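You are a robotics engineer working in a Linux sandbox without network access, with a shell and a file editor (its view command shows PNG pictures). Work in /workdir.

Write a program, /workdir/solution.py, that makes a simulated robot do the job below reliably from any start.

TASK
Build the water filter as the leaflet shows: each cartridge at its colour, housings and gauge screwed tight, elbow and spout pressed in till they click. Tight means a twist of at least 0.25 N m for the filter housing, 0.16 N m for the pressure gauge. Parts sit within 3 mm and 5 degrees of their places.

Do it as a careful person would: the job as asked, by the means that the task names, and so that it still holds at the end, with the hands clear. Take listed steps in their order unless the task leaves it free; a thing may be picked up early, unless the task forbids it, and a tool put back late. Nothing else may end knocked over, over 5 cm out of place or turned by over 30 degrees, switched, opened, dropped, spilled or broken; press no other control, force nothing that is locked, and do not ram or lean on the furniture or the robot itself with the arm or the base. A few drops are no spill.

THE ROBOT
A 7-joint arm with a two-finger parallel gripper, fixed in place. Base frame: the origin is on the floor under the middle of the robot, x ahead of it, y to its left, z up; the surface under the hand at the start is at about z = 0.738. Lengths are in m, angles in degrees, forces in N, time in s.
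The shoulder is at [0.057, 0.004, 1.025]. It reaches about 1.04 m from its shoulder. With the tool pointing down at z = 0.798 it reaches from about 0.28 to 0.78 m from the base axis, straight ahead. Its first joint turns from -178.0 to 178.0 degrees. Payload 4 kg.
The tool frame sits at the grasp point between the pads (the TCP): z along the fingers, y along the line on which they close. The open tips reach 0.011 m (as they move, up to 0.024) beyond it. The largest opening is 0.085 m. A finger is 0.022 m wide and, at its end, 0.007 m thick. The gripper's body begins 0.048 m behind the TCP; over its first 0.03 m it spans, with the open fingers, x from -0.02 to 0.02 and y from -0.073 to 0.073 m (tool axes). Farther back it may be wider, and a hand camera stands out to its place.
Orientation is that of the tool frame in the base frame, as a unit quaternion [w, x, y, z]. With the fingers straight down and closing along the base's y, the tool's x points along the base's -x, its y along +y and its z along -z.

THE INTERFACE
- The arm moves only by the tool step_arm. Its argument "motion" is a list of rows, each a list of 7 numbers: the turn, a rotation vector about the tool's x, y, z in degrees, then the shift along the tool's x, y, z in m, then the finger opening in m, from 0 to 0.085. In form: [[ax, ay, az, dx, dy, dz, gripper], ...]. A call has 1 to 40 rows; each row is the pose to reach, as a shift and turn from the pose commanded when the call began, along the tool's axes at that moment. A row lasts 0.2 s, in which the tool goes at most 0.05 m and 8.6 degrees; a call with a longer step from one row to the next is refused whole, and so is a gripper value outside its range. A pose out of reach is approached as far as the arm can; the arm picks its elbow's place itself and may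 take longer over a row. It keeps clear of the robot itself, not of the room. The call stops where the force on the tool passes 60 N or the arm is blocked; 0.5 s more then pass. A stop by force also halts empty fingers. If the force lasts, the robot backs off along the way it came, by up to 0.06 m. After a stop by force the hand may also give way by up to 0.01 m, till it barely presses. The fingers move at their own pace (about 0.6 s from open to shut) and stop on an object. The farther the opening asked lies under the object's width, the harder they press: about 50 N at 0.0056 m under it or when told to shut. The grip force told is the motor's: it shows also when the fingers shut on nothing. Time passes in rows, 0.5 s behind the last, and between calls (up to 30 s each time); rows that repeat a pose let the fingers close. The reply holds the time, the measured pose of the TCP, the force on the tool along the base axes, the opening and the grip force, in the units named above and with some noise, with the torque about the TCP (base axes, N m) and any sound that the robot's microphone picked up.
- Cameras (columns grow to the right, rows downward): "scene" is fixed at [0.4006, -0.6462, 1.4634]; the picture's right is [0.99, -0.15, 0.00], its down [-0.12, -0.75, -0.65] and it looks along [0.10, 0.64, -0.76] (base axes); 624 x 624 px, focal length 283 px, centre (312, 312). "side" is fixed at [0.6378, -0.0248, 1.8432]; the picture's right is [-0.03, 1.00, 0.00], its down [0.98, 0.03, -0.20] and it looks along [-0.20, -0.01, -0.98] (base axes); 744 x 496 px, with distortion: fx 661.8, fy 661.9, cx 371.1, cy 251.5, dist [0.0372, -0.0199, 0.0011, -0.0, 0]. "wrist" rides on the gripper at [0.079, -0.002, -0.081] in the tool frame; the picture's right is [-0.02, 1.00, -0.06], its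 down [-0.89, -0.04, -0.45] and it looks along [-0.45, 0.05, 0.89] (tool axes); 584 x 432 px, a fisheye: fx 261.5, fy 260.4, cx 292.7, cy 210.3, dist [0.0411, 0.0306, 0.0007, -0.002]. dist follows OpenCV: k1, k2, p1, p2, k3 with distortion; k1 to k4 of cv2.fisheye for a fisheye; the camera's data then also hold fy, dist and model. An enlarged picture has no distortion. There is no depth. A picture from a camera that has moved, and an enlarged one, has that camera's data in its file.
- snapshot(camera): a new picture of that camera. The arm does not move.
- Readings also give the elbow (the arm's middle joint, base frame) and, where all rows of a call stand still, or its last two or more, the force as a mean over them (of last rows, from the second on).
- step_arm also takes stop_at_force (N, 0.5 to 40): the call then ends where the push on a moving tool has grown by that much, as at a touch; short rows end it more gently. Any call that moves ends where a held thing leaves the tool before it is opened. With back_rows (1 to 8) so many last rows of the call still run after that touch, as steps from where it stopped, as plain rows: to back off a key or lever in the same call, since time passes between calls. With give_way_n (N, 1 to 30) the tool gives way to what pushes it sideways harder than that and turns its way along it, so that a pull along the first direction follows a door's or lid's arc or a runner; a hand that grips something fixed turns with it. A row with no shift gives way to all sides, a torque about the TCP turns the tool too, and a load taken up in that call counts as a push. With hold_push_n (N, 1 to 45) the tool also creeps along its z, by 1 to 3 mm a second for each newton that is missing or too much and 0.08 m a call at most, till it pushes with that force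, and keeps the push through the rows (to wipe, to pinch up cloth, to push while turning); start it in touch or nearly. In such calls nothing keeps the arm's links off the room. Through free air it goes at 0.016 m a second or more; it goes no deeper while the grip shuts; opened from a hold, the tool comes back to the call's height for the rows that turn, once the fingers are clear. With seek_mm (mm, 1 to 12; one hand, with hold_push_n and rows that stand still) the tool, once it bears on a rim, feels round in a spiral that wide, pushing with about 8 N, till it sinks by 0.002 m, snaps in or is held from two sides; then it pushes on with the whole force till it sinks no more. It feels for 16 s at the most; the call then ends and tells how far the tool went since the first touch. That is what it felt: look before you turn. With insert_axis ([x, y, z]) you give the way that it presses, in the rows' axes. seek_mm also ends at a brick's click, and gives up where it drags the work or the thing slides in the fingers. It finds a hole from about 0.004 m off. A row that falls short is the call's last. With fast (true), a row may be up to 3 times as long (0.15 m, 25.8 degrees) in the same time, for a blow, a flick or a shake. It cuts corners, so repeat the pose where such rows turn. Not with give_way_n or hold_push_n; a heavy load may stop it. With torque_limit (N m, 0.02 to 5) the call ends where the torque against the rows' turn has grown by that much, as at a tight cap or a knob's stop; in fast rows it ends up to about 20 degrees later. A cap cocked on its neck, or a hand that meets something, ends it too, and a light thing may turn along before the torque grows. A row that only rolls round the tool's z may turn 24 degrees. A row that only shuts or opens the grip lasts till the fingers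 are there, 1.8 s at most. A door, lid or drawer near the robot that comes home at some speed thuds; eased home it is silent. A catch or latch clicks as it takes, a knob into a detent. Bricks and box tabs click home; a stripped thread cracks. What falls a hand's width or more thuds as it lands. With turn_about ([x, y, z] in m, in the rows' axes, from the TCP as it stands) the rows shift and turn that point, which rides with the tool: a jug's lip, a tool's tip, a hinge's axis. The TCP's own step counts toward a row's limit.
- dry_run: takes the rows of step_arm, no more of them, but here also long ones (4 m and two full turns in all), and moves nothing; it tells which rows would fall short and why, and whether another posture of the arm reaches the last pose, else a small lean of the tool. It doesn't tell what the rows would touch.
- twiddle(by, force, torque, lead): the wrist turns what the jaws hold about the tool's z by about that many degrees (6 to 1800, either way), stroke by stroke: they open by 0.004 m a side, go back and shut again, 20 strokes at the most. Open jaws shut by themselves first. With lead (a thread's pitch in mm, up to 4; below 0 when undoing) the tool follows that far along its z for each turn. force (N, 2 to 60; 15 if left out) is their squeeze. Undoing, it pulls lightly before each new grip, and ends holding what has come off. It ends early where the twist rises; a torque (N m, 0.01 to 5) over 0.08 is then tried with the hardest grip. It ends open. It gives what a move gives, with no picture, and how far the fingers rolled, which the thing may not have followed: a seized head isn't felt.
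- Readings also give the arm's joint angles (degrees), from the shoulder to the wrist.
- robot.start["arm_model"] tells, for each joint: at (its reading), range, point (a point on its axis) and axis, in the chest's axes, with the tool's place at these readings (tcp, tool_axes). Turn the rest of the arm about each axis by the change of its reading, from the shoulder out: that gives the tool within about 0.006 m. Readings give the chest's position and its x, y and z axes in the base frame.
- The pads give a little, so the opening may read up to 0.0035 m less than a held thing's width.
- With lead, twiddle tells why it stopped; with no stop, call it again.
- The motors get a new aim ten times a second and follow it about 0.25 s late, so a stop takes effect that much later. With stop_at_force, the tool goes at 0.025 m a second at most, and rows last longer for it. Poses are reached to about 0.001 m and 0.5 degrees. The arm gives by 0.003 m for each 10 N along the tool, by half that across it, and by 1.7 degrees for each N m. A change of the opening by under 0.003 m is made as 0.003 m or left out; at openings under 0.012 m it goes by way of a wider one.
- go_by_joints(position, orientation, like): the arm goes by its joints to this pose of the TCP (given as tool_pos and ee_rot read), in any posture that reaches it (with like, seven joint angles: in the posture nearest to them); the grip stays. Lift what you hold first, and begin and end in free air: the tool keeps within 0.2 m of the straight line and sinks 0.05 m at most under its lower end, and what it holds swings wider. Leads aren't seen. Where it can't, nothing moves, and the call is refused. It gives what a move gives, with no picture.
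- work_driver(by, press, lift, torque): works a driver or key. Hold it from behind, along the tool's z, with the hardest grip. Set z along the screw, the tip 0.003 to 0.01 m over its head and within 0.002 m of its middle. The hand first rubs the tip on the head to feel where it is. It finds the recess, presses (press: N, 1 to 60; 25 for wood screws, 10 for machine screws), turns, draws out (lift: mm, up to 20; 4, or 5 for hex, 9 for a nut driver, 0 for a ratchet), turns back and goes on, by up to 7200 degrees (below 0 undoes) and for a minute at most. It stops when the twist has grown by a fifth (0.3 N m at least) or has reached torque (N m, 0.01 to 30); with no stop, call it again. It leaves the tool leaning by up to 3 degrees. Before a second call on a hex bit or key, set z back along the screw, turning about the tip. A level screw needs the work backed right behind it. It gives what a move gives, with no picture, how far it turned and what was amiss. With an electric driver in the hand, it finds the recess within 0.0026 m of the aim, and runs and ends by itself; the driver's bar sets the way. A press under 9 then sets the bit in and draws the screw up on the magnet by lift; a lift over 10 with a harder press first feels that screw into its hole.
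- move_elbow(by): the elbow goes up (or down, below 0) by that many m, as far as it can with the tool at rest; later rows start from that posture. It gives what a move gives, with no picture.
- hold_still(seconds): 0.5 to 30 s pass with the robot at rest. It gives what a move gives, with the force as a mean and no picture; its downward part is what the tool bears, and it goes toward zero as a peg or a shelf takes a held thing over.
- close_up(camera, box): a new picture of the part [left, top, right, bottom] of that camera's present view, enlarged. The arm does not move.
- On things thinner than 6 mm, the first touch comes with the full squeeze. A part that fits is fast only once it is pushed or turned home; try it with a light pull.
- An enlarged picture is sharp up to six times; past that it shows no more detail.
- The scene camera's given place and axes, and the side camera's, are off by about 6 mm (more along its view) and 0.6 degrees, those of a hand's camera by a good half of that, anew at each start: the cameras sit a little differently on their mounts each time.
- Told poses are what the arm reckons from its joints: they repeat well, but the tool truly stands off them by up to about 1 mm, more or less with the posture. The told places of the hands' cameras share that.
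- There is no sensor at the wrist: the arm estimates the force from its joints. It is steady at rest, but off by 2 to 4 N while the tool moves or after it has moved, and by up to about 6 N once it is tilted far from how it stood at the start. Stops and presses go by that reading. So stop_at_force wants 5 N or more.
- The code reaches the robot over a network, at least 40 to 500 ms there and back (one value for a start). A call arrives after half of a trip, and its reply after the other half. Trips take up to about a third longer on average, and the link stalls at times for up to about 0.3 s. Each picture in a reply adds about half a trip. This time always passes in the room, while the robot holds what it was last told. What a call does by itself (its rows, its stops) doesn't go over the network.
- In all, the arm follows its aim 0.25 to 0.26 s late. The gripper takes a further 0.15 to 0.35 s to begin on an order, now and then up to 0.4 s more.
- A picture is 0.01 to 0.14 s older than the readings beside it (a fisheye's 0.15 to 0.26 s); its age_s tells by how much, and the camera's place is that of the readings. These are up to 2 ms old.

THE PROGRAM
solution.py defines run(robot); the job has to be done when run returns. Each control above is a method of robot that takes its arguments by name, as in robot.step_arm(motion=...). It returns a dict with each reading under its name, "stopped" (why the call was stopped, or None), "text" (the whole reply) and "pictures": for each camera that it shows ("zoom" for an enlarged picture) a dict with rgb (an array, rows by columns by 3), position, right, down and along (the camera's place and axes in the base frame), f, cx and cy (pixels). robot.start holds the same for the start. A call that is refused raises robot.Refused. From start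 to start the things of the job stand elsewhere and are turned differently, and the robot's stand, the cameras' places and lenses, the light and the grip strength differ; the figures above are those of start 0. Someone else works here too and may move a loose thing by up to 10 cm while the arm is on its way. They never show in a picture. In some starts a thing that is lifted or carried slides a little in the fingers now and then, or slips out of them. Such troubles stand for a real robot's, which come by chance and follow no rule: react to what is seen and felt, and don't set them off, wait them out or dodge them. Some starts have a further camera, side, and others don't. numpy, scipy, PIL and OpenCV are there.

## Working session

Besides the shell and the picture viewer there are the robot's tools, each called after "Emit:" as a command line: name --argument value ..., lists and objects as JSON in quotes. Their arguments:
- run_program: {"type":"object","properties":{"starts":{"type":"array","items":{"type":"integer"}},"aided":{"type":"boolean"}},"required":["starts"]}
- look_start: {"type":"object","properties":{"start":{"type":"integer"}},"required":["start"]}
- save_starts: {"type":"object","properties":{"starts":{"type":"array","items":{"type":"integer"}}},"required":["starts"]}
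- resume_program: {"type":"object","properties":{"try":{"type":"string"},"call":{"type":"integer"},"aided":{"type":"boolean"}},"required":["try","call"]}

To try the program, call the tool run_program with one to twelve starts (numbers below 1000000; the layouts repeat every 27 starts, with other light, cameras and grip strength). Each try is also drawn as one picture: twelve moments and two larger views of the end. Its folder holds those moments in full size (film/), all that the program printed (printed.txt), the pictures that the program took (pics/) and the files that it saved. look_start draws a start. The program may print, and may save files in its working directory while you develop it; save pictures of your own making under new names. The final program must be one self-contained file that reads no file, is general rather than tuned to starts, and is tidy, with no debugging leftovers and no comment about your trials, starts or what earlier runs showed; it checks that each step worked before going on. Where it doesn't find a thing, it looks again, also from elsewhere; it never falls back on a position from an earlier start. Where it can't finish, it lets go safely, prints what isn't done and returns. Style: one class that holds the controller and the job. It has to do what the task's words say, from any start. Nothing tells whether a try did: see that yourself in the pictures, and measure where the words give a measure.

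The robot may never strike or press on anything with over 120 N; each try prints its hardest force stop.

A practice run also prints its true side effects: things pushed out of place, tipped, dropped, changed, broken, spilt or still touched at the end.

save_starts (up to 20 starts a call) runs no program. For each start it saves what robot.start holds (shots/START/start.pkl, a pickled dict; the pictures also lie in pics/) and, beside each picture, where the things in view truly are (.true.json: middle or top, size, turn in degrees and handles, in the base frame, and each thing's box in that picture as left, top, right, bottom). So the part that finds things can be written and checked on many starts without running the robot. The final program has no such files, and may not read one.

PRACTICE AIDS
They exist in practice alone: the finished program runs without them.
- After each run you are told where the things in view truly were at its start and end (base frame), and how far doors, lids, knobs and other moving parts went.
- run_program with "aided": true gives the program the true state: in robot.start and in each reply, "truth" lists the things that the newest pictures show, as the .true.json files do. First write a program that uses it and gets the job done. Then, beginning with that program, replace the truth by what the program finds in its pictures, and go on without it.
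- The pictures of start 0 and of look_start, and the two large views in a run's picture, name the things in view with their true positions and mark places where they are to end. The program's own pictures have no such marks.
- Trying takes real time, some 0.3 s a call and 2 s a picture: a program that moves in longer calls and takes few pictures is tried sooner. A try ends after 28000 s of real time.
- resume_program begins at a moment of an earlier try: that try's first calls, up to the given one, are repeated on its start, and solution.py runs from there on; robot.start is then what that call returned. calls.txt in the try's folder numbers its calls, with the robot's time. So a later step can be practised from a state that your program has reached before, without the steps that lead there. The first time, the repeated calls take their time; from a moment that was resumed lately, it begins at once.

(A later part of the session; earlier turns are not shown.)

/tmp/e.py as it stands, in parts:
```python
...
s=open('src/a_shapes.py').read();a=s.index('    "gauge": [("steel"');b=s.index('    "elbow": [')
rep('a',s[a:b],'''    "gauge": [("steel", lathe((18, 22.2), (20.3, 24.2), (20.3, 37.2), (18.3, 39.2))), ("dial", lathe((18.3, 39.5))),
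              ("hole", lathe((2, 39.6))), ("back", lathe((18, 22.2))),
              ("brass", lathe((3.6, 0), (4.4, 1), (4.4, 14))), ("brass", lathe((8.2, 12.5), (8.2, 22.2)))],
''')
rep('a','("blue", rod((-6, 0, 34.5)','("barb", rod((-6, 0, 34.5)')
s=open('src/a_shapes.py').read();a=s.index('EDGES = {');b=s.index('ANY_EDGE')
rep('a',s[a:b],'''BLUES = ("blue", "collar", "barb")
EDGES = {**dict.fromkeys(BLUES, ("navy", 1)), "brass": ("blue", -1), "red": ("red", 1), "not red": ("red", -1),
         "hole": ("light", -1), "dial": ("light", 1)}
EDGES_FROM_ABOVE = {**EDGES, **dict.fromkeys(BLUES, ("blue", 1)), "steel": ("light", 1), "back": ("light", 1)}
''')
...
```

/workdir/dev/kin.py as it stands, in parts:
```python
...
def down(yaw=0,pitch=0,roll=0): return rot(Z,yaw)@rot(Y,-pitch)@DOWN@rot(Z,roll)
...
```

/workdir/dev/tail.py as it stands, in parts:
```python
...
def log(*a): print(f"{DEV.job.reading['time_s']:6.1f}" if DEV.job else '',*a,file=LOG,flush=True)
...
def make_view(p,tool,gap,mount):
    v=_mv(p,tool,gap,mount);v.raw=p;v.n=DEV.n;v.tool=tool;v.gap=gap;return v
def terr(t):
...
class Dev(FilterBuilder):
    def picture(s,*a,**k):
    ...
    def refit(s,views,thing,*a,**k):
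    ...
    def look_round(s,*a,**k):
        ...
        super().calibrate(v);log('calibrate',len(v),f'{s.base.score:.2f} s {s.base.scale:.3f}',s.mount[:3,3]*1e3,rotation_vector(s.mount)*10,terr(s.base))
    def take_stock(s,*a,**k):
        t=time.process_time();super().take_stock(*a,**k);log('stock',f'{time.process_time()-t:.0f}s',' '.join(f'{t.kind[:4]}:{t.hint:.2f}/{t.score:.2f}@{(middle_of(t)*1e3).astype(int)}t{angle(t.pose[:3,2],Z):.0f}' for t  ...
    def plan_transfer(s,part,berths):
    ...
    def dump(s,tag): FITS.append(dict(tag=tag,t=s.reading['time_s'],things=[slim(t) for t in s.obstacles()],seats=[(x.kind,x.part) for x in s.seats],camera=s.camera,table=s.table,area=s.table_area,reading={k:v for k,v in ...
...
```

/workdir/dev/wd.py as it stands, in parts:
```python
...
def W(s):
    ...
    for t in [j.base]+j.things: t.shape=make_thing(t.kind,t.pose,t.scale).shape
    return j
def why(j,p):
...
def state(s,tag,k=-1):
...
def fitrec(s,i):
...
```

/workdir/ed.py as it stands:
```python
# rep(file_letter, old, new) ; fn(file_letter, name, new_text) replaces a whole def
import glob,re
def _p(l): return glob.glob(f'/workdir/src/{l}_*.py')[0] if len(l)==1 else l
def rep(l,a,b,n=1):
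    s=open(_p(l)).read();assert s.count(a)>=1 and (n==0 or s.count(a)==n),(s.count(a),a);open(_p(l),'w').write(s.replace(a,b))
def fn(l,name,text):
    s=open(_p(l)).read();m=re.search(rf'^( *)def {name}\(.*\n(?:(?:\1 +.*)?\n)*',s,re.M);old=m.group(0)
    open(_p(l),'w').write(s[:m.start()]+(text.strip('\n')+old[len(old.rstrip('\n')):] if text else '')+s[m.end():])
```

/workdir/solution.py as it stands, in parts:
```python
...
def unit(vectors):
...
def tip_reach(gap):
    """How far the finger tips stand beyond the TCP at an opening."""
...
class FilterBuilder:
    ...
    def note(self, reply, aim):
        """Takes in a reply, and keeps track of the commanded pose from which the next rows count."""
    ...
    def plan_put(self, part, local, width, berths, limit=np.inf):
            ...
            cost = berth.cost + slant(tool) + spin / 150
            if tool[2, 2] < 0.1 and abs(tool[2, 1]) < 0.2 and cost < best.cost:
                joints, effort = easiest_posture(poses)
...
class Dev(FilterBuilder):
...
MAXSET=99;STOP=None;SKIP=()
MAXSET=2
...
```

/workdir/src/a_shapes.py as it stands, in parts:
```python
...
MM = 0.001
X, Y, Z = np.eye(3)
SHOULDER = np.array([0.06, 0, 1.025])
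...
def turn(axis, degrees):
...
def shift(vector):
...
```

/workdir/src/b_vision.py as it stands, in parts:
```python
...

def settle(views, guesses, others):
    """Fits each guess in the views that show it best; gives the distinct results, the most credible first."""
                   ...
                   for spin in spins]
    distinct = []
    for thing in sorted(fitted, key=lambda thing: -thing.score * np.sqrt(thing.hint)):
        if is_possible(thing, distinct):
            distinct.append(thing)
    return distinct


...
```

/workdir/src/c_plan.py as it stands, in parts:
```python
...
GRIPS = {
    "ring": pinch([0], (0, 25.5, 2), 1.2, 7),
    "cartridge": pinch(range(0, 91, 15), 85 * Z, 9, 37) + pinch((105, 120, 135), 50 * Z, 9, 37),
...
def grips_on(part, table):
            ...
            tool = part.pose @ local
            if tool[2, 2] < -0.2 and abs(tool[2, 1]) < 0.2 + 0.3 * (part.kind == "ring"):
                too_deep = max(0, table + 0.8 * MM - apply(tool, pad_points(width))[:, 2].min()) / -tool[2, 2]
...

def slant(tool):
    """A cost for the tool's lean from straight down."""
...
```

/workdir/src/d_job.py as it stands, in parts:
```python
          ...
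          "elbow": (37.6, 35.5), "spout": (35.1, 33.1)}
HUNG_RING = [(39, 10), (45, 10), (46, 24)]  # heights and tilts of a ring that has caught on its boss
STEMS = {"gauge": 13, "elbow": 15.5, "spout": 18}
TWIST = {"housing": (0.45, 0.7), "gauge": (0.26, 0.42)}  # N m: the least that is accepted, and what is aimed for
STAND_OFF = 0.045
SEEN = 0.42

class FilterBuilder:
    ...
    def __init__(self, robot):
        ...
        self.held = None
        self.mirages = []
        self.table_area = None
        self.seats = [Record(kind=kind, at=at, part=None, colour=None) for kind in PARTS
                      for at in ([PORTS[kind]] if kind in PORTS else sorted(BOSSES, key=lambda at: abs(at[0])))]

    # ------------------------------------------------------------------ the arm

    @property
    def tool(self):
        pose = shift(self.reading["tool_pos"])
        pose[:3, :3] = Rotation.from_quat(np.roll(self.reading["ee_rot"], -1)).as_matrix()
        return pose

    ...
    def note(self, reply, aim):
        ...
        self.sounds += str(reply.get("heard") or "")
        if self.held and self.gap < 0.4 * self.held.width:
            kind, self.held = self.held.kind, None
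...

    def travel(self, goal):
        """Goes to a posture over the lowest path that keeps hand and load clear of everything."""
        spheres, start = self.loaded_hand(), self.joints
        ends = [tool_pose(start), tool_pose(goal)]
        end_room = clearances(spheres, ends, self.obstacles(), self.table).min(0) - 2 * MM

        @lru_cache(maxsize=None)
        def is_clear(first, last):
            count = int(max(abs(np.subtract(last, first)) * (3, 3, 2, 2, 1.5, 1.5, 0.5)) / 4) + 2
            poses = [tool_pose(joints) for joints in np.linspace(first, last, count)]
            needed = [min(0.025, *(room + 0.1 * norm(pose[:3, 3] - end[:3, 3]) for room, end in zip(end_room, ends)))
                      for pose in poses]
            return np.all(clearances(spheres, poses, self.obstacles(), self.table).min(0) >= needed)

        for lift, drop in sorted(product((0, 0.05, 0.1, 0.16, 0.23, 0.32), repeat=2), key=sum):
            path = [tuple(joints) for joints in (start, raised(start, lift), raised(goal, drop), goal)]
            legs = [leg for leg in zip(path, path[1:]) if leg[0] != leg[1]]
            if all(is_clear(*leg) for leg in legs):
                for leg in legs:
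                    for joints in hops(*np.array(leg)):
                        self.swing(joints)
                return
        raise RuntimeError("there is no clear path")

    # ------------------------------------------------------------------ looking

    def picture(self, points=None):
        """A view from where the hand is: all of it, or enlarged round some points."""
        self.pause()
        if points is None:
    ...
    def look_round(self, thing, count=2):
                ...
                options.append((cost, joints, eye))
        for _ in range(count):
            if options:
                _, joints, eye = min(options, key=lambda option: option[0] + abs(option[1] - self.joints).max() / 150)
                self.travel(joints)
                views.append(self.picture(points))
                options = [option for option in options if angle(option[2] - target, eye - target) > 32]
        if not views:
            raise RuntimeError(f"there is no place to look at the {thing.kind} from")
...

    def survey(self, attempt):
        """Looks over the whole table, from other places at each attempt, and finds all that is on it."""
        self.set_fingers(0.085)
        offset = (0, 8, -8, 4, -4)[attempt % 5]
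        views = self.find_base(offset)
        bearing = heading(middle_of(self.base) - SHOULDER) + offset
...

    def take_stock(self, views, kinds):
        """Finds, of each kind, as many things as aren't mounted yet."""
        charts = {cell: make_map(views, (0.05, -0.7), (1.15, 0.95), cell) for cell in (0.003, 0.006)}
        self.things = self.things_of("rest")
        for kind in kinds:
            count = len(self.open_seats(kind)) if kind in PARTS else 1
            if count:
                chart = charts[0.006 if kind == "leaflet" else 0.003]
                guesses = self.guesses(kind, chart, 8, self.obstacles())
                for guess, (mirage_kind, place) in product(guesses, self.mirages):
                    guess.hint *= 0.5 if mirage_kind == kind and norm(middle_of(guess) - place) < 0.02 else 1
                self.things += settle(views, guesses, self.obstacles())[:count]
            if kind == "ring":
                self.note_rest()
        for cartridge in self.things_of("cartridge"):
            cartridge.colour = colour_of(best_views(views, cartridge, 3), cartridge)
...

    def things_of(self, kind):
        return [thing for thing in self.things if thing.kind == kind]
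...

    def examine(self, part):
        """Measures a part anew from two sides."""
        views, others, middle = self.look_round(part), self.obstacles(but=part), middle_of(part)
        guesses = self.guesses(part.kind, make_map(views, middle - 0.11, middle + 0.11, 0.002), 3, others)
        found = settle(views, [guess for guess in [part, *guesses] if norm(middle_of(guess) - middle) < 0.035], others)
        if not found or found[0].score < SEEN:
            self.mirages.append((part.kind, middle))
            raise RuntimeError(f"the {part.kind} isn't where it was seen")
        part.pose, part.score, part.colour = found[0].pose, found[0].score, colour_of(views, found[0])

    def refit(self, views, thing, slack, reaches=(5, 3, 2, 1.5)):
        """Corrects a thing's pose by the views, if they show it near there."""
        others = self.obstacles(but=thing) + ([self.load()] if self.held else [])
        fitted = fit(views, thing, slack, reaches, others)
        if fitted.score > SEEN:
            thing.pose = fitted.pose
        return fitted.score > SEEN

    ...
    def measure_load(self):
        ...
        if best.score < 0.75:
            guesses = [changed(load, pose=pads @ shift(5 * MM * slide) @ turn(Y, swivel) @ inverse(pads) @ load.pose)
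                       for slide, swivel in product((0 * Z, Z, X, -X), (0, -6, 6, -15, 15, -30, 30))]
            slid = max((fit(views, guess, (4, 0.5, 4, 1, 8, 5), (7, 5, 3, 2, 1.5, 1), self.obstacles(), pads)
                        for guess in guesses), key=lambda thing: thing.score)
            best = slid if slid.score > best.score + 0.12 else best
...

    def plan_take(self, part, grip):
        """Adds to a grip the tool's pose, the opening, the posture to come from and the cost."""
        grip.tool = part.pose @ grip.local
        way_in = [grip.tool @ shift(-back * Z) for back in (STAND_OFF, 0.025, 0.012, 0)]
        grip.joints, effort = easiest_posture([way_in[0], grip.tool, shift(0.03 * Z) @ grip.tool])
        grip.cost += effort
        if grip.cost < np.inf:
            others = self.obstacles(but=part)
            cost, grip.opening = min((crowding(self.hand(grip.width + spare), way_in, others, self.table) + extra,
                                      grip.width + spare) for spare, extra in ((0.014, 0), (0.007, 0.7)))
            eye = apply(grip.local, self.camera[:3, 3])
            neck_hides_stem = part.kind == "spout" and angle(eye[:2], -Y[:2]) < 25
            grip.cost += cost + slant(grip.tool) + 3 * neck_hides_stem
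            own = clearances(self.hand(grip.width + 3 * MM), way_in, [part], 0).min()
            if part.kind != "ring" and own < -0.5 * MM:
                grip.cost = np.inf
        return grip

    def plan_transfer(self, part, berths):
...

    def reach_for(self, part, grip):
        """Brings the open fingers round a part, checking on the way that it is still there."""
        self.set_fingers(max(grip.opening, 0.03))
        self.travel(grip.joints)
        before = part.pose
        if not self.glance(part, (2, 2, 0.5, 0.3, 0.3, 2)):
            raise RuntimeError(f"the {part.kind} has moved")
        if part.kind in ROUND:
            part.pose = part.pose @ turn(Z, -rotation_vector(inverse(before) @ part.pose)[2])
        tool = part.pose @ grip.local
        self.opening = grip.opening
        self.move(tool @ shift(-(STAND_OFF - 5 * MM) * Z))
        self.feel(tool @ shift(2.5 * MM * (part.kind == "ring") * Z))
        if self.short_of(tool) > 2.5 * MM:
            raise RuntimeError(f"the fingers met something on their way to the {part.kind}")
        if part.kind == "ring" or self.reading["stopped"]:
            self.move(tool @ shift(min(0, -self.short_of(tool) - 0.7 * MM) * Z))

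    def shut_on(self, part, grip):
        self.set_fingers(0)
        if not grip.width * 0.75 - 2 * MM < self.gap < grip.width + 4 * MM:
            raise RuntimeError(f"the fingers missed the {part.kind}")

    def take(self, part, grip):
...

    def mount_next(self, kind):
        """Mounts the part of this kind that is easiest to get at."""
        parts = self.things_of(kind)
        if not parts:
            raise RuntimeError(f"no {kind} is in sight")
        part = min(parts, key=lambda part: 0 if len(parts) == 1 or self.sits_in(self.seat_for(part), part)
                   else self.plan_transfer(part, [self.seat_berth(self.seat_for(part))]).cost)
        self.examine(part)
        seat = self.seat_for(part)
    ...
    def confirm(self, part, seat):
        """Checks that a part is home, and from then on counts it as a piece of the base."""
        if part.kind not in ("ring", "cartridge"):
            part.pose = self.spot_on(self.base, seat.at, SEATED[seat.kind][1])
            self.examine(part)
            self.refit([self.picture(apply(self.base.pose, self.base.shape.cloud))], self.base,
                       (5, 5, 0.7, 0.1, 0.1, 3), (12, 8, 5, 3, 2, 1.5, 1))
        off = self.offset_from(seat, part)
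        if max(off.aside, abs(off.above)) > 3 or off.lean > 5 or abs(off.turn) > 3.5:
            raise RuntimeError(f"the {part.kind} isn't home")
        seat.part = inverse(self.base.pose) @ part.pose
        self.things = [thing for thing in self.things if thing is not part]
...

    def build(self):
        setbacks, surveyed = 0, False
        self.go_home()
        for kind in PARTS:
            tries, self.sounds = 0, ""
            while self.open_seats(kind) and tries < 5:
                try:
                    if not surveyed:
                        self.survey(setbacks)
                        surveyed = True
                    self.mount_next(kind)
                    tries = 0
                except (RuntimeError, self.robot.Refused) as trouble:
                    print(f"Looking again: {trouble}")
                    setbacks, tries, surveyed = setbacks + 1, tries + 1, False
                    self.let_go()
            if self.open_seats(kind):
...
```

View /tmp/a.png

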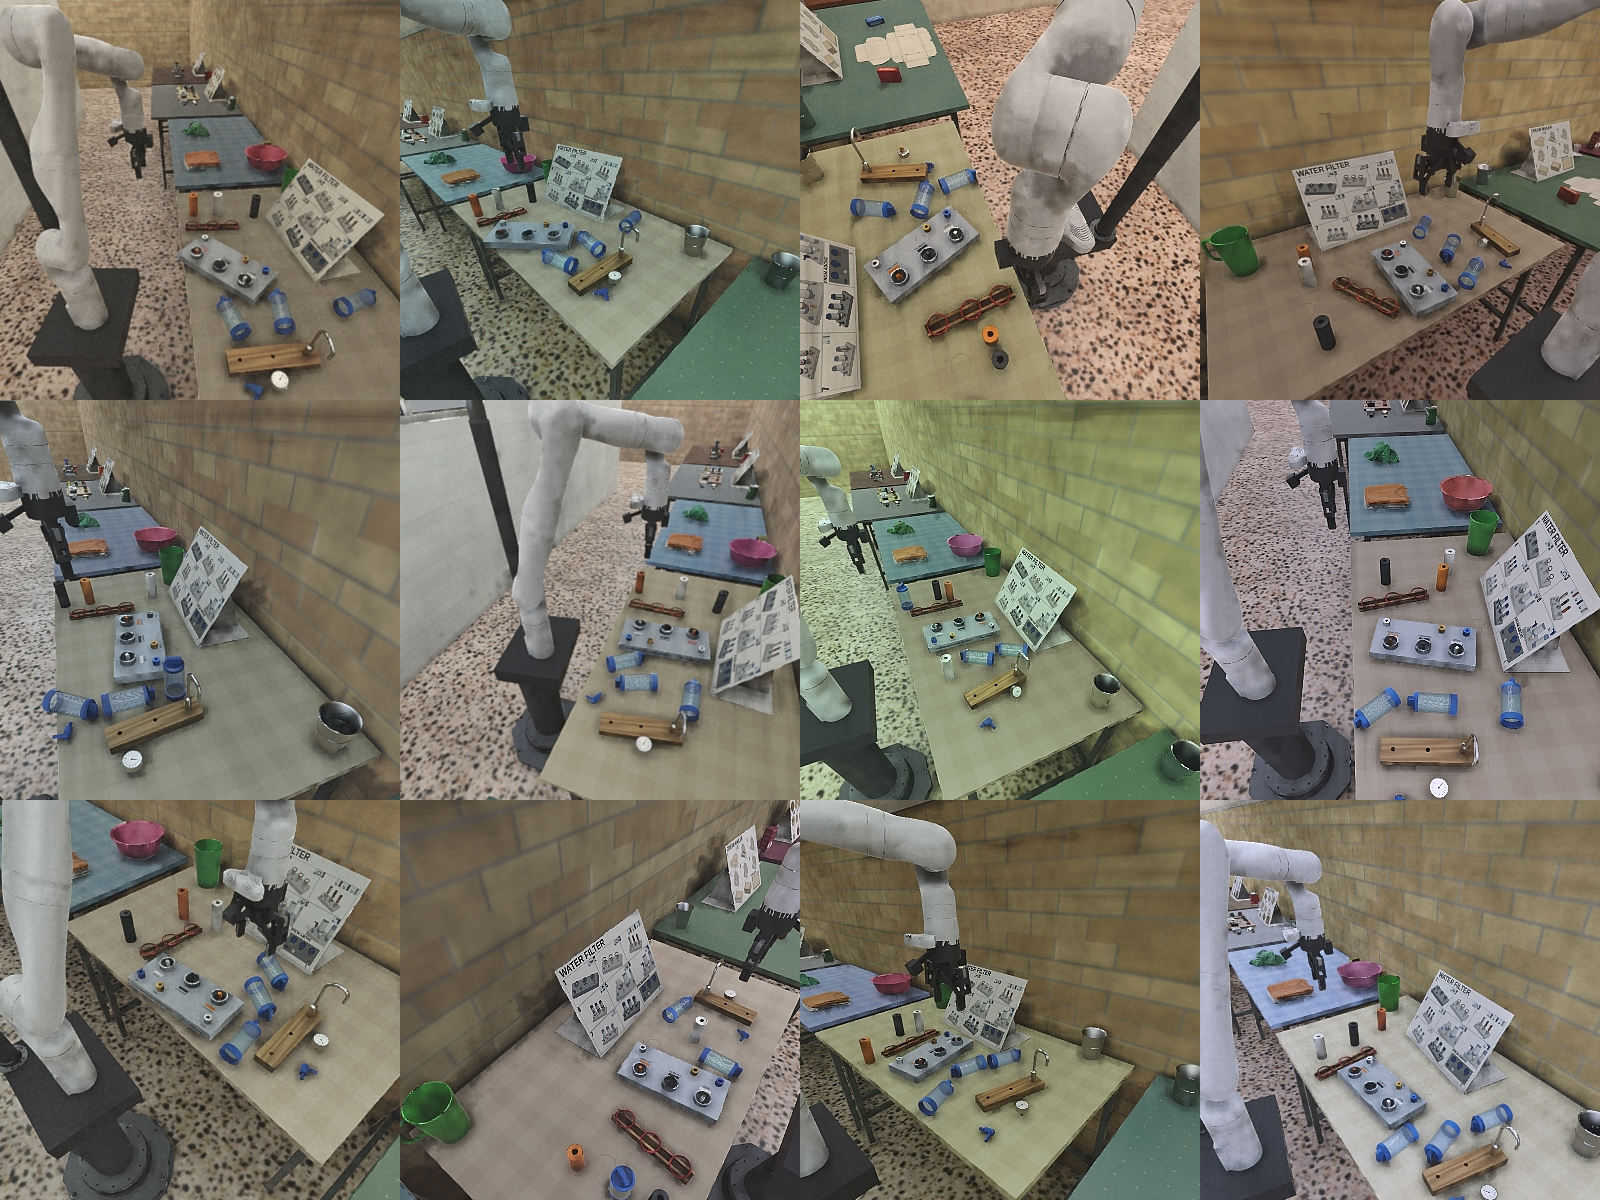

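```bash
cd /workdir && cp -r src /tmp/src_022 && cat > /tmp/e1.py <<'E'
from ed import *
# ---- vision: odd attitudes
rep('b','''def settle(views''','''def odd_attitudes(kind):
    """Attitudes all round, for a thing that leans on another."""
    if kind in ROUND:
        return [turn(Y, tilt) for tilt in range(0, 91 if kind in ("ring", "cartridge") else 181, 15)]
    return [turn(Y, tilt) @ turn(Z, spin) for tilt in range(30, 151, 20) for spin in range(0, 360, 30)]


def settle(views''')
# ---- ring grips
rep('c','''"ring": pinch([0], (0, 25.5, 2), 1.2, 7),''','''"ring": [changed(grip, frame=turn(X, -tilt), cost=tilt / 26)
             for grip in pinch([0], (0, 25.5, 2), 1.8, 7) for tilt in (0, 14, 26)],''')
rep('c','''abs(tool[2, 1]) < 0.2 + 0.3 * (part.kind == "ring"):''','''abs(tool[2, 1]) < 0.2:''')
rep('d','''HUNG_RING = [(39, 10), (45, 10), (46, 24)]  # heights and tilts of a ring that has caught on its boss
''','')
rep('d','(0.45, 0.7), "gauge": (0.26, 0.42)','(0.45, 0.75), "gauge": (0.3, 0.52)')
rep('d','''        self.mirages = []
''','''        self.mirages = []
        self.grip_family = None
        self.failed_grips = []
        self.surveys = 0
''')
rep('d','''        if self.held and self.gap < 0.4 * self.held.width:''','''        if self.held and (self.gap < 0.4 * self.held.width or "left the tool" in str(reply["stopped"])):''')
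fn('d','travel','''
    def travel(self, goal):
        """Goes to a posture over the lowest path that keeps hand and load well clear, or failing that just clear."""
        spheres, start = self.loaded_hand(), self.joints
        ends = [tool_pose(start), tool_pose(goal)]
        end_room = clearances(spheres, ends, self.obstacles(), self.table).min(0) - 2 * MM

        @lru_cache(maxsize=None)
        def room_and_need(first, last):
            count = int(max(abs(np.subtract(last, first)) * (3, 3, 2, 2, 1.5, 1.5, 0.5)) / 4) + 2
            poses = np.array([tool_pose(joints) for joints in np.linspace(first, last, count)])
            need = np.min([room + 0.1 * norm((poses - end)[:, :3, 3]) for room, end in zip(end_room, ends)], axis=0)
            return clearances(spheres, poses, self.obstacles(), self.table).min(0), np.minimum(need, 0.025)

        def is_clear(leg, caution):
            room, need = room_and_need(*leg)
            return np.all(room >= np.minimum(need, caution * need))

        heights = sorted(product((0, 0.05, 0.1, 0.16, 0.23, 0.32), repeat=2), key=sum)
        for caution, (lift, drop) in product((0.9, 0.5, 0.15), heights):
            path = [tuple(joints) for joints in (start, raised(start, lift), raised(goal, drop), goal)]
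            legs = [leg for leg in zip(path, path[1:]) if leg[0] != leg[1]]
            if all(is_clear(leg, caution) for leg in legs):
                for leg in legs:
                    for joints in hops(*np.array(leg)):
                        self.swing(joints)
                return
        raise RuntimeError("there is no clear path")
''')
rep('d','''        for _ in range(count):
            if options:
                _, joints, eye = min(options, key=lambda option: option[0] + abs(option[1] - self.joints).max() / 150)
                self.travel(joints)
                views.append(self.picture(points))
                options = [option for option in options if angle(option[2] - target, eye - target) > 32]
''','''        while options and len(views) < count:
            _, joints, eye = min(options, key=lambda option: option[0] + abs(option[1] - self.joints).max() / 150)
            if self.attempt(self.travel, joints):
                views.append(self.picture(points))
            options = [option for option in options if angle(option[2] - target, eye - target) > 32]
''')
rep('d','''    def survey(self, attempt):
        """Looks over the whole table, from other places at each attempt, and finds all that is on it."""
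        self.set_fingers(0.085)
        offset = (0, 8, -8, 4, -4)[attempt % 5]
''','''    def survey(self):
        """Looks over the whole table, from other places each time, and finds all that is on it."""
        self.set_fingers(0.085)
        offset = (0, 8, -8, 4, -4)[self.surveys % 5]
        self.surveys += 1
''')
fn('d','take_stock','''
    def take_stock(self, views, kinds):
        """Finds, of each kind, as many things as aren't mounted yet."""
        charts = {cell: make_map(views, (0.05, -0.7), (1.15, 0.95), cell) for cell in (0.003, 0.006)}
        known, self.things = self.things, self.things_of("rest")
        for kind in kinds:
            count = len(self.open_seats(kind)) if kind in PARTS else 1
            if count:
                chart = charts[0.006 if kind == "leaflet" else 0.003]
                self.things += self.find(kind, count, chart, self.obstacles(), known)
            if kind == "ring":
                self.note_rest()
        for cartridge in self.things_of("cartridge"):
            cartridge.colour = colour_of(best_views(views, cartridge, 3), cartridge)
''')
fn('d','guesses','''
    def usual_guesses(self, kind, chart, others):
        """Where a thing of this kind may be: on the table or the rest, in a hole of the block or in its seat."""
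        scale, count = self.base.scale, 8 if chart.size.max() > 200 else 3
        floors = (0, REST_TOP) if kind == "ring" else (0,)
        lying = [guess for attitude, floor in product(attitudes(kind), floors)
                 for guess in propose(chart, resting(kind, attitude, self.table + floor * MM, scale), count, others)]
        holes = [self.spot_on(block, at, BLOCK_TOP - STEMS[kind])
                 for block in self.things_of("block") for at in BLOCK_HOLES if kind in STEMS]
        if kind == self.next_kind:
            holes += [self.spot_on(self.base, seat.at, z) for seat in self.open_seats(kind) for z in set(SEATED[kind])]
        low, high = chart.low, chart.low + chart.size * chart.cell
        tilt = {"ring": 8, "spout": 3}.get(kind, 1.5)
        return lying + [changed(make_thing(kind, hole @ turn(Z, yaw) @ turn(X, 3 * (kind == "spout")), scale),
                                slack=(3, 3, 2, tilt, tilt, 10))
                        for hole in holes if np.all((low < hole[:2, 3]) & (hole[:2, 3] < high))
                        for yaw in range(0, 360, 360 if kind in ROUND else 15)]

    def odd_guesses(self, kind, chart, others):
        """Where a thing may be that has fallen onto or against another."""
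        models = [resting(kind, attitude, self.table + floor * MM * self.base.scale, self.base.scale)
                  for attitude, floor in product(odd_attitudes(kind), (0, REST_TOP, PLATE_TOP, PORT_TOP))]
        guesses = [changed(guess, slack=(5, 5, 8, 10, 10, 10)) for model in models
                   for guess in propose(chart, model, 3, others)]
        return sorted(guesses, key=lambda guess: -guess.hint)[:30]

    def find(self, kind, count, chart, others, known, near=None):
        """The most credible things of a kind on a map; odd poses count only where they fit clearly better."""
        def best_of(guesses, others):
            for guess, (mirage_kind, place) in product(guesses, self.mirages):
                guess.hint *= 0.5 if mirage_kind == kind and norm(middle_of(guess) - place) < 0.02 else 1
            guesses = [guess for guess in guesses if near is None or norm(middle_of(guess) - near) < 0.04]
            return settle(chart.views, guesses, others)

        again = [changed(thing) for thing in known if thing.kind == kind]
        found = best_of(again + self.usual_guesses(kind, chart, others), others)[:count]
        sure = [thing for thing in found if thing.score > SURE]
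        if len(sure) == count or kind != self.next_kind:
            return found
        doubtful = [thing for thing in found if thing.score <= SURE]
        odd = best_of(self.odd_guesses(kind, chart, others + sure), others + sure)
        rivals = sorted(doubtful + [changed(thing, score=thing.score - 0.08) for thing in odd], key=doubt)
        return (sure + distinct(rivals))[:count]
''')
fn('d','examine','''
    def examine(self, part):
        """Measures a part anew from two sides."""
        views, middle = self.look_round(part), middle_of(part)
        chart = make_map(views, middle - 0.12, middle + 0.12, 0.002)
        found = self.find(part.kind, 1, chart, self.obstacles(but=part), [part], middle)
        if not found or found[0].score < SEEN:
            self.mirages.append((part.kind, middle))
            raise RuntimeError(f"the {part.kind} isn't where it was seen")
        part.pose, part.score, part.colour = found[0].pose, found[0].score, colour_of(views, found[0])
        if part.kind == "cartridge" and part.pose[2, 2] < 0.2 and part.pose[:3, 2] @ (middle - SHOULDER) > 0:
            part.pose = part.pose @ shift(2 * part.shape.middle) @ turn(Y, 180)
''')
rep('d','''    def things_of(self, kind):''','''    @property
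    def next_kind(self):
        return next((seat.kind for seat in self.seats if seat.part is None), None)

    def things_of(self, kind):''')
rep('d','SEEN = 0.42','SEEN, SURE = 0.4, 0.55  # agreement of outline and picture from which a thing counts as seen, and as beyond doubt')
rep('b','''    distinct = []
    for thing in sorted(fitted, key=lambda thing: -thing.score * np.sqrt(thing.hint)):
        if is_possible(thing, distinct):
            distinct.append(thing)
    return distinct
''','''    return distinct(sorted(fitted, key=doubt))


def doubt(thing):
    return -thing.score * np.sqrt(thing.hint)


def distinct(things):
    """Leaves out the things that overlap one before them."""
    kept = []
    for thing in things:
        if is_possible(thing, kept):
            kept.append(thing)
    return kept
''')
rep('d','''            guesses = [changed(load, pose=pads @ shift(5 * MM * slide) @ turn(Y, swivel) @ inverse(pads) @ load.pose)
                       for slide, swivel in product((0 * Z, Z, X, -X), (0, -6, 6, -15, 15, -30, 30))]
            slid = max((fit(views, guess, (4, 0.5, 4, 1, 8, 5), (7, 5, 3, 2, 1.5, 1), self.obstacles(), pads)
''','''            axis = X if load.kind == "ring" else Y
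            guesses = [changed(load, pose=pads @ shift(5 * MM * slide) @ turn(axis, swivel) @ inverse(pads) @ load.pose)
                       for slide, swivel in product((0 * Z, Z, X, -X), (0, -6, 6, -15, 15, -30, 30))]
            slack = (4, 0.5, 4, 1 + 7 * axis[0], 8, 5)
            slid = max((fit(views, guess, slack, (7, 5, 3, 2, 1.5, 1), self.obstacles(), pads)
''')
fn('d','plan_take','''
    def plan_take(self, part, grip):
        """Adds to a grip the tool's pose, the opening, the posture to come from and the cost."""
        grip.tool = part.pose @ grip.local
        felt = 3 * MM if part.kind == "ring" else 0
        way_in = [grip.tool @ shift(-back * Z) for back in (STAND_OFF, 0.025, 0.012, felt)]
        grip.joints, effort = easiest_posture([way_in[0], grip.tool, shift(0.03 * Z) @ grip.tool])
        grip.cost += effort + 1.5 * self.failed_grips.count(grip.family)
        if grip.cost < np.inf:
            others = self.obstacles(but=part)
            cost, grip.opening = min((crowding(self.hand(grip.width + spare), way_in, others, self.table) + extra,
                                      grip.width + spare) for spare, extra in ((0.014, 0), (0.007, 0.7)))
            grip.cost += cost + slant(grip.tool) + 3.5 * hides_own_foot(part, apply(grip.local, self.camera[:3, 3]))
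            own = clearances(self.hand(grip.width + 3 * MM), way_in, [part], 0).min()
            if part.kind != "ring" and own < -0.5 * MM:
                grip.cost = np.inf
        return grip
''')
rep('c','''def slant(tool):''','''def hides_own_foot(part, eye):
    """Whether, from an eye in the part's frame, its foot lies behind the rest of it."""
    if part.kind == "spout":
        return angle(eye[:2], -Y[:2]) < 25
    return part.kind in ("cartridge", "housing") and norm(eye[:2]) < 0.055


def slant(tool):''')
fn('d','reach_for','''
    def reach_for(self, part, grip):
        """Brings the open fingers round a part, checking on the way that it is still there.

        A ring is so thin that the tips are left pressing lightly on what it lies on.
        """
        self.grip_family = grip.family
        self.set_fingers(max(grip.opening, 0.03))
        self.travel(grip.joints)
        before = part.pose
        if not self.glance(part, (2, 2, 0.5, 0.3, 0.3, 2)):
            raise RuntimeError(f"the {part.kind} has moved")
        if part.kind in ROUND:
            part.pose = part.pose @ turn(Z, -rotation_vector(inverse(before) @ part.pose)[2])
        tool = part.pose @ grip.local
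        self.opening = grip.opening
        self.move(tool @ shift(-(STAND_OFF - 5 * MM) * Z))
        touched = self.feel(tool @ shift(3 * MM * (part.kind == "ring") * Z))
        if self.short_of(tool) > 2.5 * MM:
            raise RuntimeError(f"the fingers met something on their way to the {part.kind}")
        if touched:
            self.move(tool @ shift((MM * (2 if part.kind == "ring" else -0.7) - self.short_of(tool)) * Z))
''')
fn('d','put','''
    def lower(self, berth, tool):
        """Lowers the held part into a berth, feeling round a little where it catches; tells whether it went in."""
        over = self.aim
        for offset in [0 * Z, *(1.5 * MM * CIRCLE[::8]), *(3 * MM * CIRCLE[4::8])]:
            self.feel(shift(offset - 2 * MM * Z) @ tool)
            short = self.tool[2, 3] - tool[2, 3]
            if short < 4 * MM or berth.rim == self.table:
                self.move(shift(offset + (short + 0.4 * MM) * Z) @ tool)
                return True
            self.move(shift((short + 3 * MM) * Z) @ tool)
        self.move(over)
        return False

    def put(self, berths):
        """Puts the held part down in the best of the berths and lets go; gives the part as it is then."""
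        for _ in range(2):
            berth, tool = self.hover(berths)
            if self.lower(berth, tool):
                break
        else:
            raise RuntimeError(f"the {self.held.kind} doesn't go in")
        part = self.load()
        part.pose[2, 3] = berth.pose[2, 3]
        self.things.append(part)
        self.release()
        seen = part.kind in ROUND and self.glance(part, (1.5, 1.5, 1, 1.5, 1.5, 15))
        if not (seen and part.score > SURE and berth.seat and self.sits_in(berth.seat, part)):
            self.examine(part)
        return part
''')
rep('d','''            thing.pose = fitted.pose
''','''            thing.pose, thing.score = fitted.pose, fitted.score
''')
rep('d','''        part = min(parts, key=lambda part: 0 if len(parts) == 1 or self.sits_in(self.seat_for(part), part)
                   else self.plan_transfer(part, [self.seat_berth(self.seat_for(part))]).cost)
''','''        part = parts[0] if len(parts) == 1 else min(parts, key=self.rank)
''')
rep('d','''    def mount_next(self, kind):
        """Mounts the part of this kind that is easiest to get at."""
''','''    def rank(self, part):
        """Parts that lie on the base come first, being in the others' way; then those that are easiest to get at."""
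        on_base = distance_to(self.base, (*middle_of(part)[:2], self.table + 0.02)) < 0
        cost = 0 if on_base else self.plan_transfer(part, [self.seat_berth(self.seat_for(part))]).cost
        return part.score < SEEN, cost

    def mount_next(self, kind):
        """Takes a part to its seat, by way of other places if it needs another grip, and makes it fast."""
''')
rep('d','''        if part.kind not in ("ring", "cartridge"):
            part.pose = self.spot_on(self.base, seat.at, SEATED[seat.kind][1])
            self.examine(part)
            self.refit([self.picture(apply(self.base.pose, self.base.shape.cloud))], self.base,
                       (5, 5, 0.7, 0.1, 0.1, 3), (12, 8, 5, 3, 2, 1.5, 1))
        off = self.offset_from(seat, part)
        if max(off.aside, abs(off.above)) > 3 or off.lean > 5 or abs(off.turn) > 3.5:
            raise RuntimeError(f"the {part.kind} isn't home")
''','''        if part.kind not in ("ring", "cartridge"):
            part.pose = self.spot_on(self.base, seat.at, SEATED[seat.kind][1])
            self.examine(part)
            self.refit([self.picture(apply(self.base.pose, self.base.shape.cloud))], self.base,
                       (5, 5, 0.7, 0.1, 0.1, 3), (12, 8, 5, 3, 2, 1.5, 1))
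            off = self.offset_from(seat, part)
            if max(off.aside, abs(off.above)) > 3 or off.lean > 5 or abs(off.turn) > 3.5:
                raise RuntimeError(f"the {part.kind} isn't home")
''')
fn('d','let_go','''
    def attempt(self, action, *arguments):
        """Runs an action; tells whether it went through."""
        try:
            action(*arguments)
        except (RuntimeError, self.robot.Refused) as trouble:
            print(f"Setback: {trouble}")
            return False
        return True

    def lay_aside(self):
        """Lays the held part on a free piece of the table, however it is held."""
        spot = self.free_spots()[0][0]
        over = shift(spot + 0.16 * Z) @ turn(Z, heading(spot - SHOULDER)) @ turn(X, 180)
        joints, cost = easiest_posture([over])
        if cost < np.inf:
            self.attempt(self.travel, joints)
        self.feel(shift(-0.165 * Z) @ self.aim)
        self.release()

    def let_go(self):
        """Leaves the hand empty and above things; a part that it carries is first set down."""
        if self.held:
            self.attempt(self.put, lambda: self.side_berths(self.held))
        if self.held:
            self.attempt(self.lay_aside)
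        if self.held or clearances(self.hand(self.gap), [self.tool], self.obstacles(), self.table).min() < 0.012:
            self.release()
        if self.tool[2, 3] < self.table + 0.22:
            self.travel(raised(self.joints, 0.1))
''')
fn('d','build','''
    def build(self):
        self.attempt(self.go_home)
        going_well = False
        for kind in PARTS:
            self.sounds = ""
            while self.open_seats(kind) and len(self.failed_grips) < 6:
                going_well = (going_well or self.attempt(self.survey)) and self.attempt(self.mount_next, kind)
                self.failed_grips = [] if going_well else [*self.failed_grips, self.grip_family]
                self.grip_family = None
                if not going_well:
                    self.attempt(self.let_go)
        self.attempt(self.go_home)
        missing = [seat.kind for seat in self.seats if seat.part is None]
        print(f"Not done: {', '.join(missing)}" if missing else "The filter is built.")
''')
T='/workdir/dev/tail.py'
fn(T,'let_go','''
    def attempt(s,action,*a):
        def f():
            try: action(*a)
            except (RuntimeError,s.robot.Refused):
                log('SETBACK',traceback.format_exc().splitlines()[-1],'<',' '.join(l.split()[-1] for l in traceback.format_exc().splitlines() if l.startswith('  File')));s.dump('setback')
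                DEV.setbacks=getattr(DEV,'setbacks',0)+1
                if DEV.setbacks>MAXSET: raise SystemError('enough')
                raise
        return super().attempt(f)
    def odd_guesses(s,kind,chart,others):
        t=time.process_time();g=super().odd_guesses(kind,chart,others);log(' ODD',kind,chart.size,f'{time.process_time()-t:.0f}s');return g
    def seat_for(s,part):
        if part.kind=='cartridge' and part.colour is not getattr(DEV,'col',None): DEV.col=part.colour;log(' colour',part.colour*10,[x.colour*10 for x in s.open_seats('cartridge')])
        return super().seat_for(part)
''')
rep(T,'''def take_stock(s,*a,**k):
        t=time.process_time();super().take_stock(*a,**k);''','''def take_stock(s,views,*a,**k):
        s.dump('prestock');FITS[-1].update(views=[(v.n,v.pose,v.tool,v.gap) for v in views],truth=[x for v in views for x in v.truth])
        t=time.process_time();super().take_stock(views,*a,**k);''')
rep(T,"v.gap=gap;return v","v.gap=gap;v.truth=DEV.truth;return v")
E
./py /tmp/e1.py; cat dv.py; cat dev/plan_test.py | head -30; ls /tmp/t6.py dev/
```

```text
# offline helpers
import sys,time,pickle,glob;sys.path.insert(0,'/workdir')
for f in sorted(glob.glob('/workdir/src/[abc]_*.py')): exec(compile(open(f).read(),f,'exec'))
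from data import load
from mont import mont
np.set_printoptions(precision=4,suppress=True,linewidth=170)
cv2.setNumThreads(1)
NEW=[4,5,7,9,10,15,16,18,20,22,23,24];OLD=[1,2,3,8,13,17]
def V(v,mount=np.eye(4)):
    T=shift(v['p']);T[:3,:3]=v['R'];w=make_view(v,T,v['gap'],mount);w.raw=v;w.tool=T;return w
def draw(view,things,k=1,crop=None,mask=False,others=()):
    im=view.raw['rgb'].copy()
    if mask: im[view.free<.5]=im[view.free<.5]//2+np.uint8([60,0,0])
    o=np.zeros(2)
    if crop is not None:
        c=project(view,middle_of(things[0]));h=1.25*things[0].shape.radius/pixel_size(view,middle_of(things[0]));o=c-h;k=crop/(2*h)
        im=cv2.warpAffine(im,np.array([[k,0,-o[0]*k],[0,k,-o[1]*k]]),(crop,crop),flags=cv2.INTER_CUBIC)
    elif k!=1: im=cv2.warpAffine(im,np.array([[k,0,0],[0,k,0.]]),(int(im.shape[1]*k),int(im.shape[0]*k)),flags=cv2.INTER_CUBIC)
    for t in things:
        m=match_edges(view,t,.0015,others)
        if m is None: continue
        for p,off,s in zip(project(view,apply(t.pose,m.points)),m.offset,m.strength):
            good=s*np.exp(-.5*(off/max(.6,.0005/m.size))**2)>.4
            cv2.circle(im,tuple(((p-o)*k*8).astype(int).tolist()),8,(0,255,0) if good else (255,0,255),-1,cv2.LINE_AA,3)
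    return im
def label(im,s): cv2.putText(im,str(s),(4,16),0,.5,(0,0,0),3);cv2.putText(im,str(s),(4,16),0,.5,(255,255,0),1);return im
def pmap(f,xs):
    import multiprocessing as mp
    with mp.Pool(2) as p: return p.map(f,xs,1)
def cal(s):
    pose,sc,mount=pickle.load(open(f'/workdir/dev/cal{s}.pkl','rb'));return make_thing('base',pose,sc),mount
def solid_resid(views,t,reach=.002,others=()):
    """per solid rows: dx,dy,dz_low,dz_high,grow | offset (mm)"""
    out={}
    for v in views:
        m=match_edges(v,t,reach,others)
        if m is None: continue
        W=apply(t.pose,m.points);p=project(v,W)
        J=np.array([((project(v,W+t.pose[:3,k]*1e-4)-p)*m.normals).sum(1)*10 for k in (0,1,2,2)]+[0*m.offset+.001/m.size]).T
        h=m.points@FACES.T;D=np.array([np.where(m.materials==str(mat),(h-pl).max(1),9) for pl,mat in zip(t.shape.planes,t.shape.materials)]);own=D.argmin(0)
        for k in set(own):
            z=t.shape.corners[k][:,2];f=(m.points[:,2]-z.min()+1e-7)/(np.ptp(z)+1e-7);A=np.c_[J,m.offset]*m.size*1e3;A[:,2]*=1-f;A[:,3]*=f
            out.setdefault(k,[]).append(A[(own==k)&(m.strength>.5)])
    return {k:np.vstack(v) for k,v in out.items()}
def rls(A,lam=.3):
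    w=np.ones(len(A));J=A[:,:-1]
    for _ in range(15):
        x=np.linalg.solve(J.T@(J*w[:,None])+lam*np.eye(5),J.T@(w*A[:,-1]));r=A[:,-1]-J@x;w=1/(1+(r/.6)**2)**2
    return x.round(2),round(float(np.median(abs(r))),2),len(A)
exec(open('/workdir/dev/wd.py').read())
def go(s):
    j=W(s);out=f'{s:2d}';t0=time.time()
    j.examine=lambda p:None;j.refit=lambda *a:None;j.picture=lambda *a:None
    for kind in PARTS:
        out+=' '+kind[:2].upper()
        while j.open_seats(kind) and j.things_of(kind):
            g,part=min(((j.plan_transfer(p,[j.seat_berth(j.seat_for(p))]),p) for p in j.things_of(kind)),key=lambda x:x[0].cost);seat=j.seat_for(part)
            for k in range(4):
                B=[j.seat_berth(seat)]+j.side_berths(part);g=j.plan_transfer(part,B)
                if g.cost==np.inf: out+=' FAIL';break
                p=j.plan_put(part,g.local,g.width,B);out+=f" {angle(g.local[:3,2],-Z):.0f}{'u' if g.family[1] else ''}:{g.cost:.0f}"
                part.pose=p.berth.pose@turn(Z,p.bearing-heading(g.local[:,1]))
                if p.berth.seat: break
                out+=f'>{angle(part.pose[:3,2],Z):.0f}'
            if kind not in('ring','cartridge') and j.sits_in(seat,part):
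                try:
                    for k in range(4):
                        off=j.offset_from(seat,part).turn;g=j.plan_twist(part,[-220] if kind in ROUND else [-off,360*np.sign(off)-off][:1+(kind=='elbow')]);out+=f'({g.turn:.0f})';part.pose=part.pose@turn(Z,g.turn)
                        if abs(j.offset_from(seat,part).turn)<1: break
                except RuntimeError: out+='(NOROOM)'
            part.pose=j.spot_on(j.base,seat.at,SEATED[kind][1]);j.confirm(part,seat)
    return out+f' {time.time()-t0:.0f}s'
print('\n'.join(pmap(go,list(map(int,sys.argv[1:])) or NEW+OLD)))
/tmp/t6.py

dev/:
cal1.pkl
cal10.pkl
cal13.pkl
cal15.pkl
cal16.pkl
cal17.pkl
cal18.pkl
cal2.pkl
cal20.pkl
cal22.pkl
cal23.pkl
cal24.pkl
cal3.pkl
cal4.pkl
cal5.pkl
cal7.pkl
cal8.pkl
cal9.pkl
common0.py
e1.py
e10.py
e11.py
e12.py
e13.py
e14.py
e2.py
e3.py
e4.py
e5.py
e6.py
e7.py
e8.py
e9.py
he0.npy
kin.py
m1.py
m2.py
m3.py
plan_test.py
tail.py
v0.py
wd.py
world1.pkl
world10.pkl
world13.pkl
world15.pkl
world16.pkl
world17.pkl
world18.pkl
world2.pkl
world20.pkl
world22.pkl
world23.pkl
world24.pkl
world3.pkl
world4.pkl
world5.pkl
world7.pkl
world8.pkl
world9.pkl
```

```bash
cd /workdir && cat > dev/e15.py <<'E'
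DEV.cnt={};RNG=np.random.default_rng()
_lower=Dev.lower;_put=Dev.put
def lower(s,berth,tool):
    DEV.note=None
    if s.held.kind!='ring' or not berth.seat: return _lower(s,berth,tool)
    n=DEV.cnt[berth.seat.at]=DEV.cnt.get(berth.seat.at,-1)+1
    out=unit((tool[:3,3]-berth.pose[:3,3])*(1,1,0));var=int(s.table*1e5)%2
    a=(180,RNG.choice([90,270,135,225]),RNG.choice([0,180]))[len(DEV.cnt)-1];e=((3 if not var else 1.5,1,.5),(1.5,.8,.4),(1,.5,0))[len(DEV.cnt)-1][n] if n<3 else 0
    tool=shift(e*MM*apply(turn(Z,a),out))@tool;DEV.note=(berth.seat,f'var {var} dir {a} err {e} gap {s.gap*1e3:.1f}')
    if not var: return _lower(s,berth,tool)
    tips=shift(apply(tool,tip_reach(s.gap)*Z));tool=shift(-2*MM*out+.5*MM*Z)@tips@turn(np.cross(out,Z),5)@inverse(tips)@tool
    ok=_lower(s,berth,tool)
    if ok: s.move(shift(3.5*MM*out)@s.aim,pace=.002)
    return ok
def put(s,b):
    p=_put(s,b)
    if DEV.note: log('RESULT',DEV.note[1],{k:round(float(v),1) for k,v in vars(s.offset_from(DEV.note[0],p)).items() if k!='turn'})
    return p
Dev.lower=lower;Dev.put=put
E
sed -i 's/^    return j$/    j.failed_grips=[];j.mirages=[];j.held=None\n    return j/' dev/wd.py
./mk dev 'MAXSET=4;STOP="cartridge"' && cat dev/e15.py >> solution.py && cat > /tmp/t1.py <<'E'
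exec(open('/workdir/dev/wd.py').read())
j=state('022_start4','next',-1);r=j.things_of('ring')[0];why(j,r);print([j.rank(r) for r in j.things_of('ring')])
f=fitrec('022_start4',7);j.look_round=lambda p:f.views;r=j.things_of('ring')[2];t=time.time();j.examine(r);print(r.score,time.time()-t)
SURE=.99;t=time.time();j.examine(r);print(r.score,time.time()-t)
E
./py /tmp/t1.py; ./py dev/plan_test.py 13 3
```

```text
ring at [523 234 778] r 0.52 tilt 22 axis rel 53 low 35.3 [('base', -8)]
   0 20 reach 20 ok 0 [][('base', np.float64(-6.2)), ('ring', np.float64(-0.2))]
   1 22 reach 22 ok 14 [(0, np.float64(2.5), inf, inf), (0, np.float64(2.7), inf, inf)]
   2 14 reach 14 ok 14 [(0, np.float64(2.6), inf, inf), (0, np.float64(2.7), inf, inf)]
[(True, 0), (True, np.float64(2.7117608902018917)), (True, np.float64(2.6418461406764946))]
0.9097429473428594 0.146592378616333
0.9104612798433532 1.1825244426727295
13 RI 0:2 0:2 0u:2 CA 0:0 0u:0 0:0 HO 20u:1(-220) 45u:2(-220) 75:2(-220) GA 0u:0(-201) EL 90u:10>90 45u:3(96) SP 0:1(-0) 54s
 3 RI 0:2 0:2 0u:2 CA 0:0 15:0 30u:1 HO 60u:2(-220) 75u:3(-220) 120:10>90 75u:2(-220) GA 0:0(-220) EL 60:5(-70) SP 0:1(-30) 44s
```

```bash
cd /workdir && cat > /tmp/e1.py <<'E'
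from ed import *
rep('d','if tool[2, 2] < 0.1 and abs(tool[2, 1]) < 0.2 and cost','if tool[2, 2] < 0.1 and abs(tool[2, 1]) < 0.2 + 0.3 * bool(berth.seat) and cost')
E
./py /tmp/e1.py; ./mk dev 'MAXSET=4;STOP="cartridge"' && cat dev/e15.py >> solution.py; ./py /tmp/t1.py | head -4
```

```text
ring at [523 234 778] r 0.52 tilt 22 axis rel 53 low 35.3 [('base', -8)]
   0 20 reach 20 ok 0 [][('base', np.float64(-6.2)), ('ring', np.float64(-0.2))]
   1 22 reach 22 ok 14 [(0, np.float64(2.5), np.float64(1.1), inf), (0, np.float64(2.7), np.float64(1.1), inf)]
   2 14 reach 14 ok 14 [(0, np.float64(2.6), np.float64(0.9), inf), (0, np.float64(2.7), np.float64(0.9), inf)]
```

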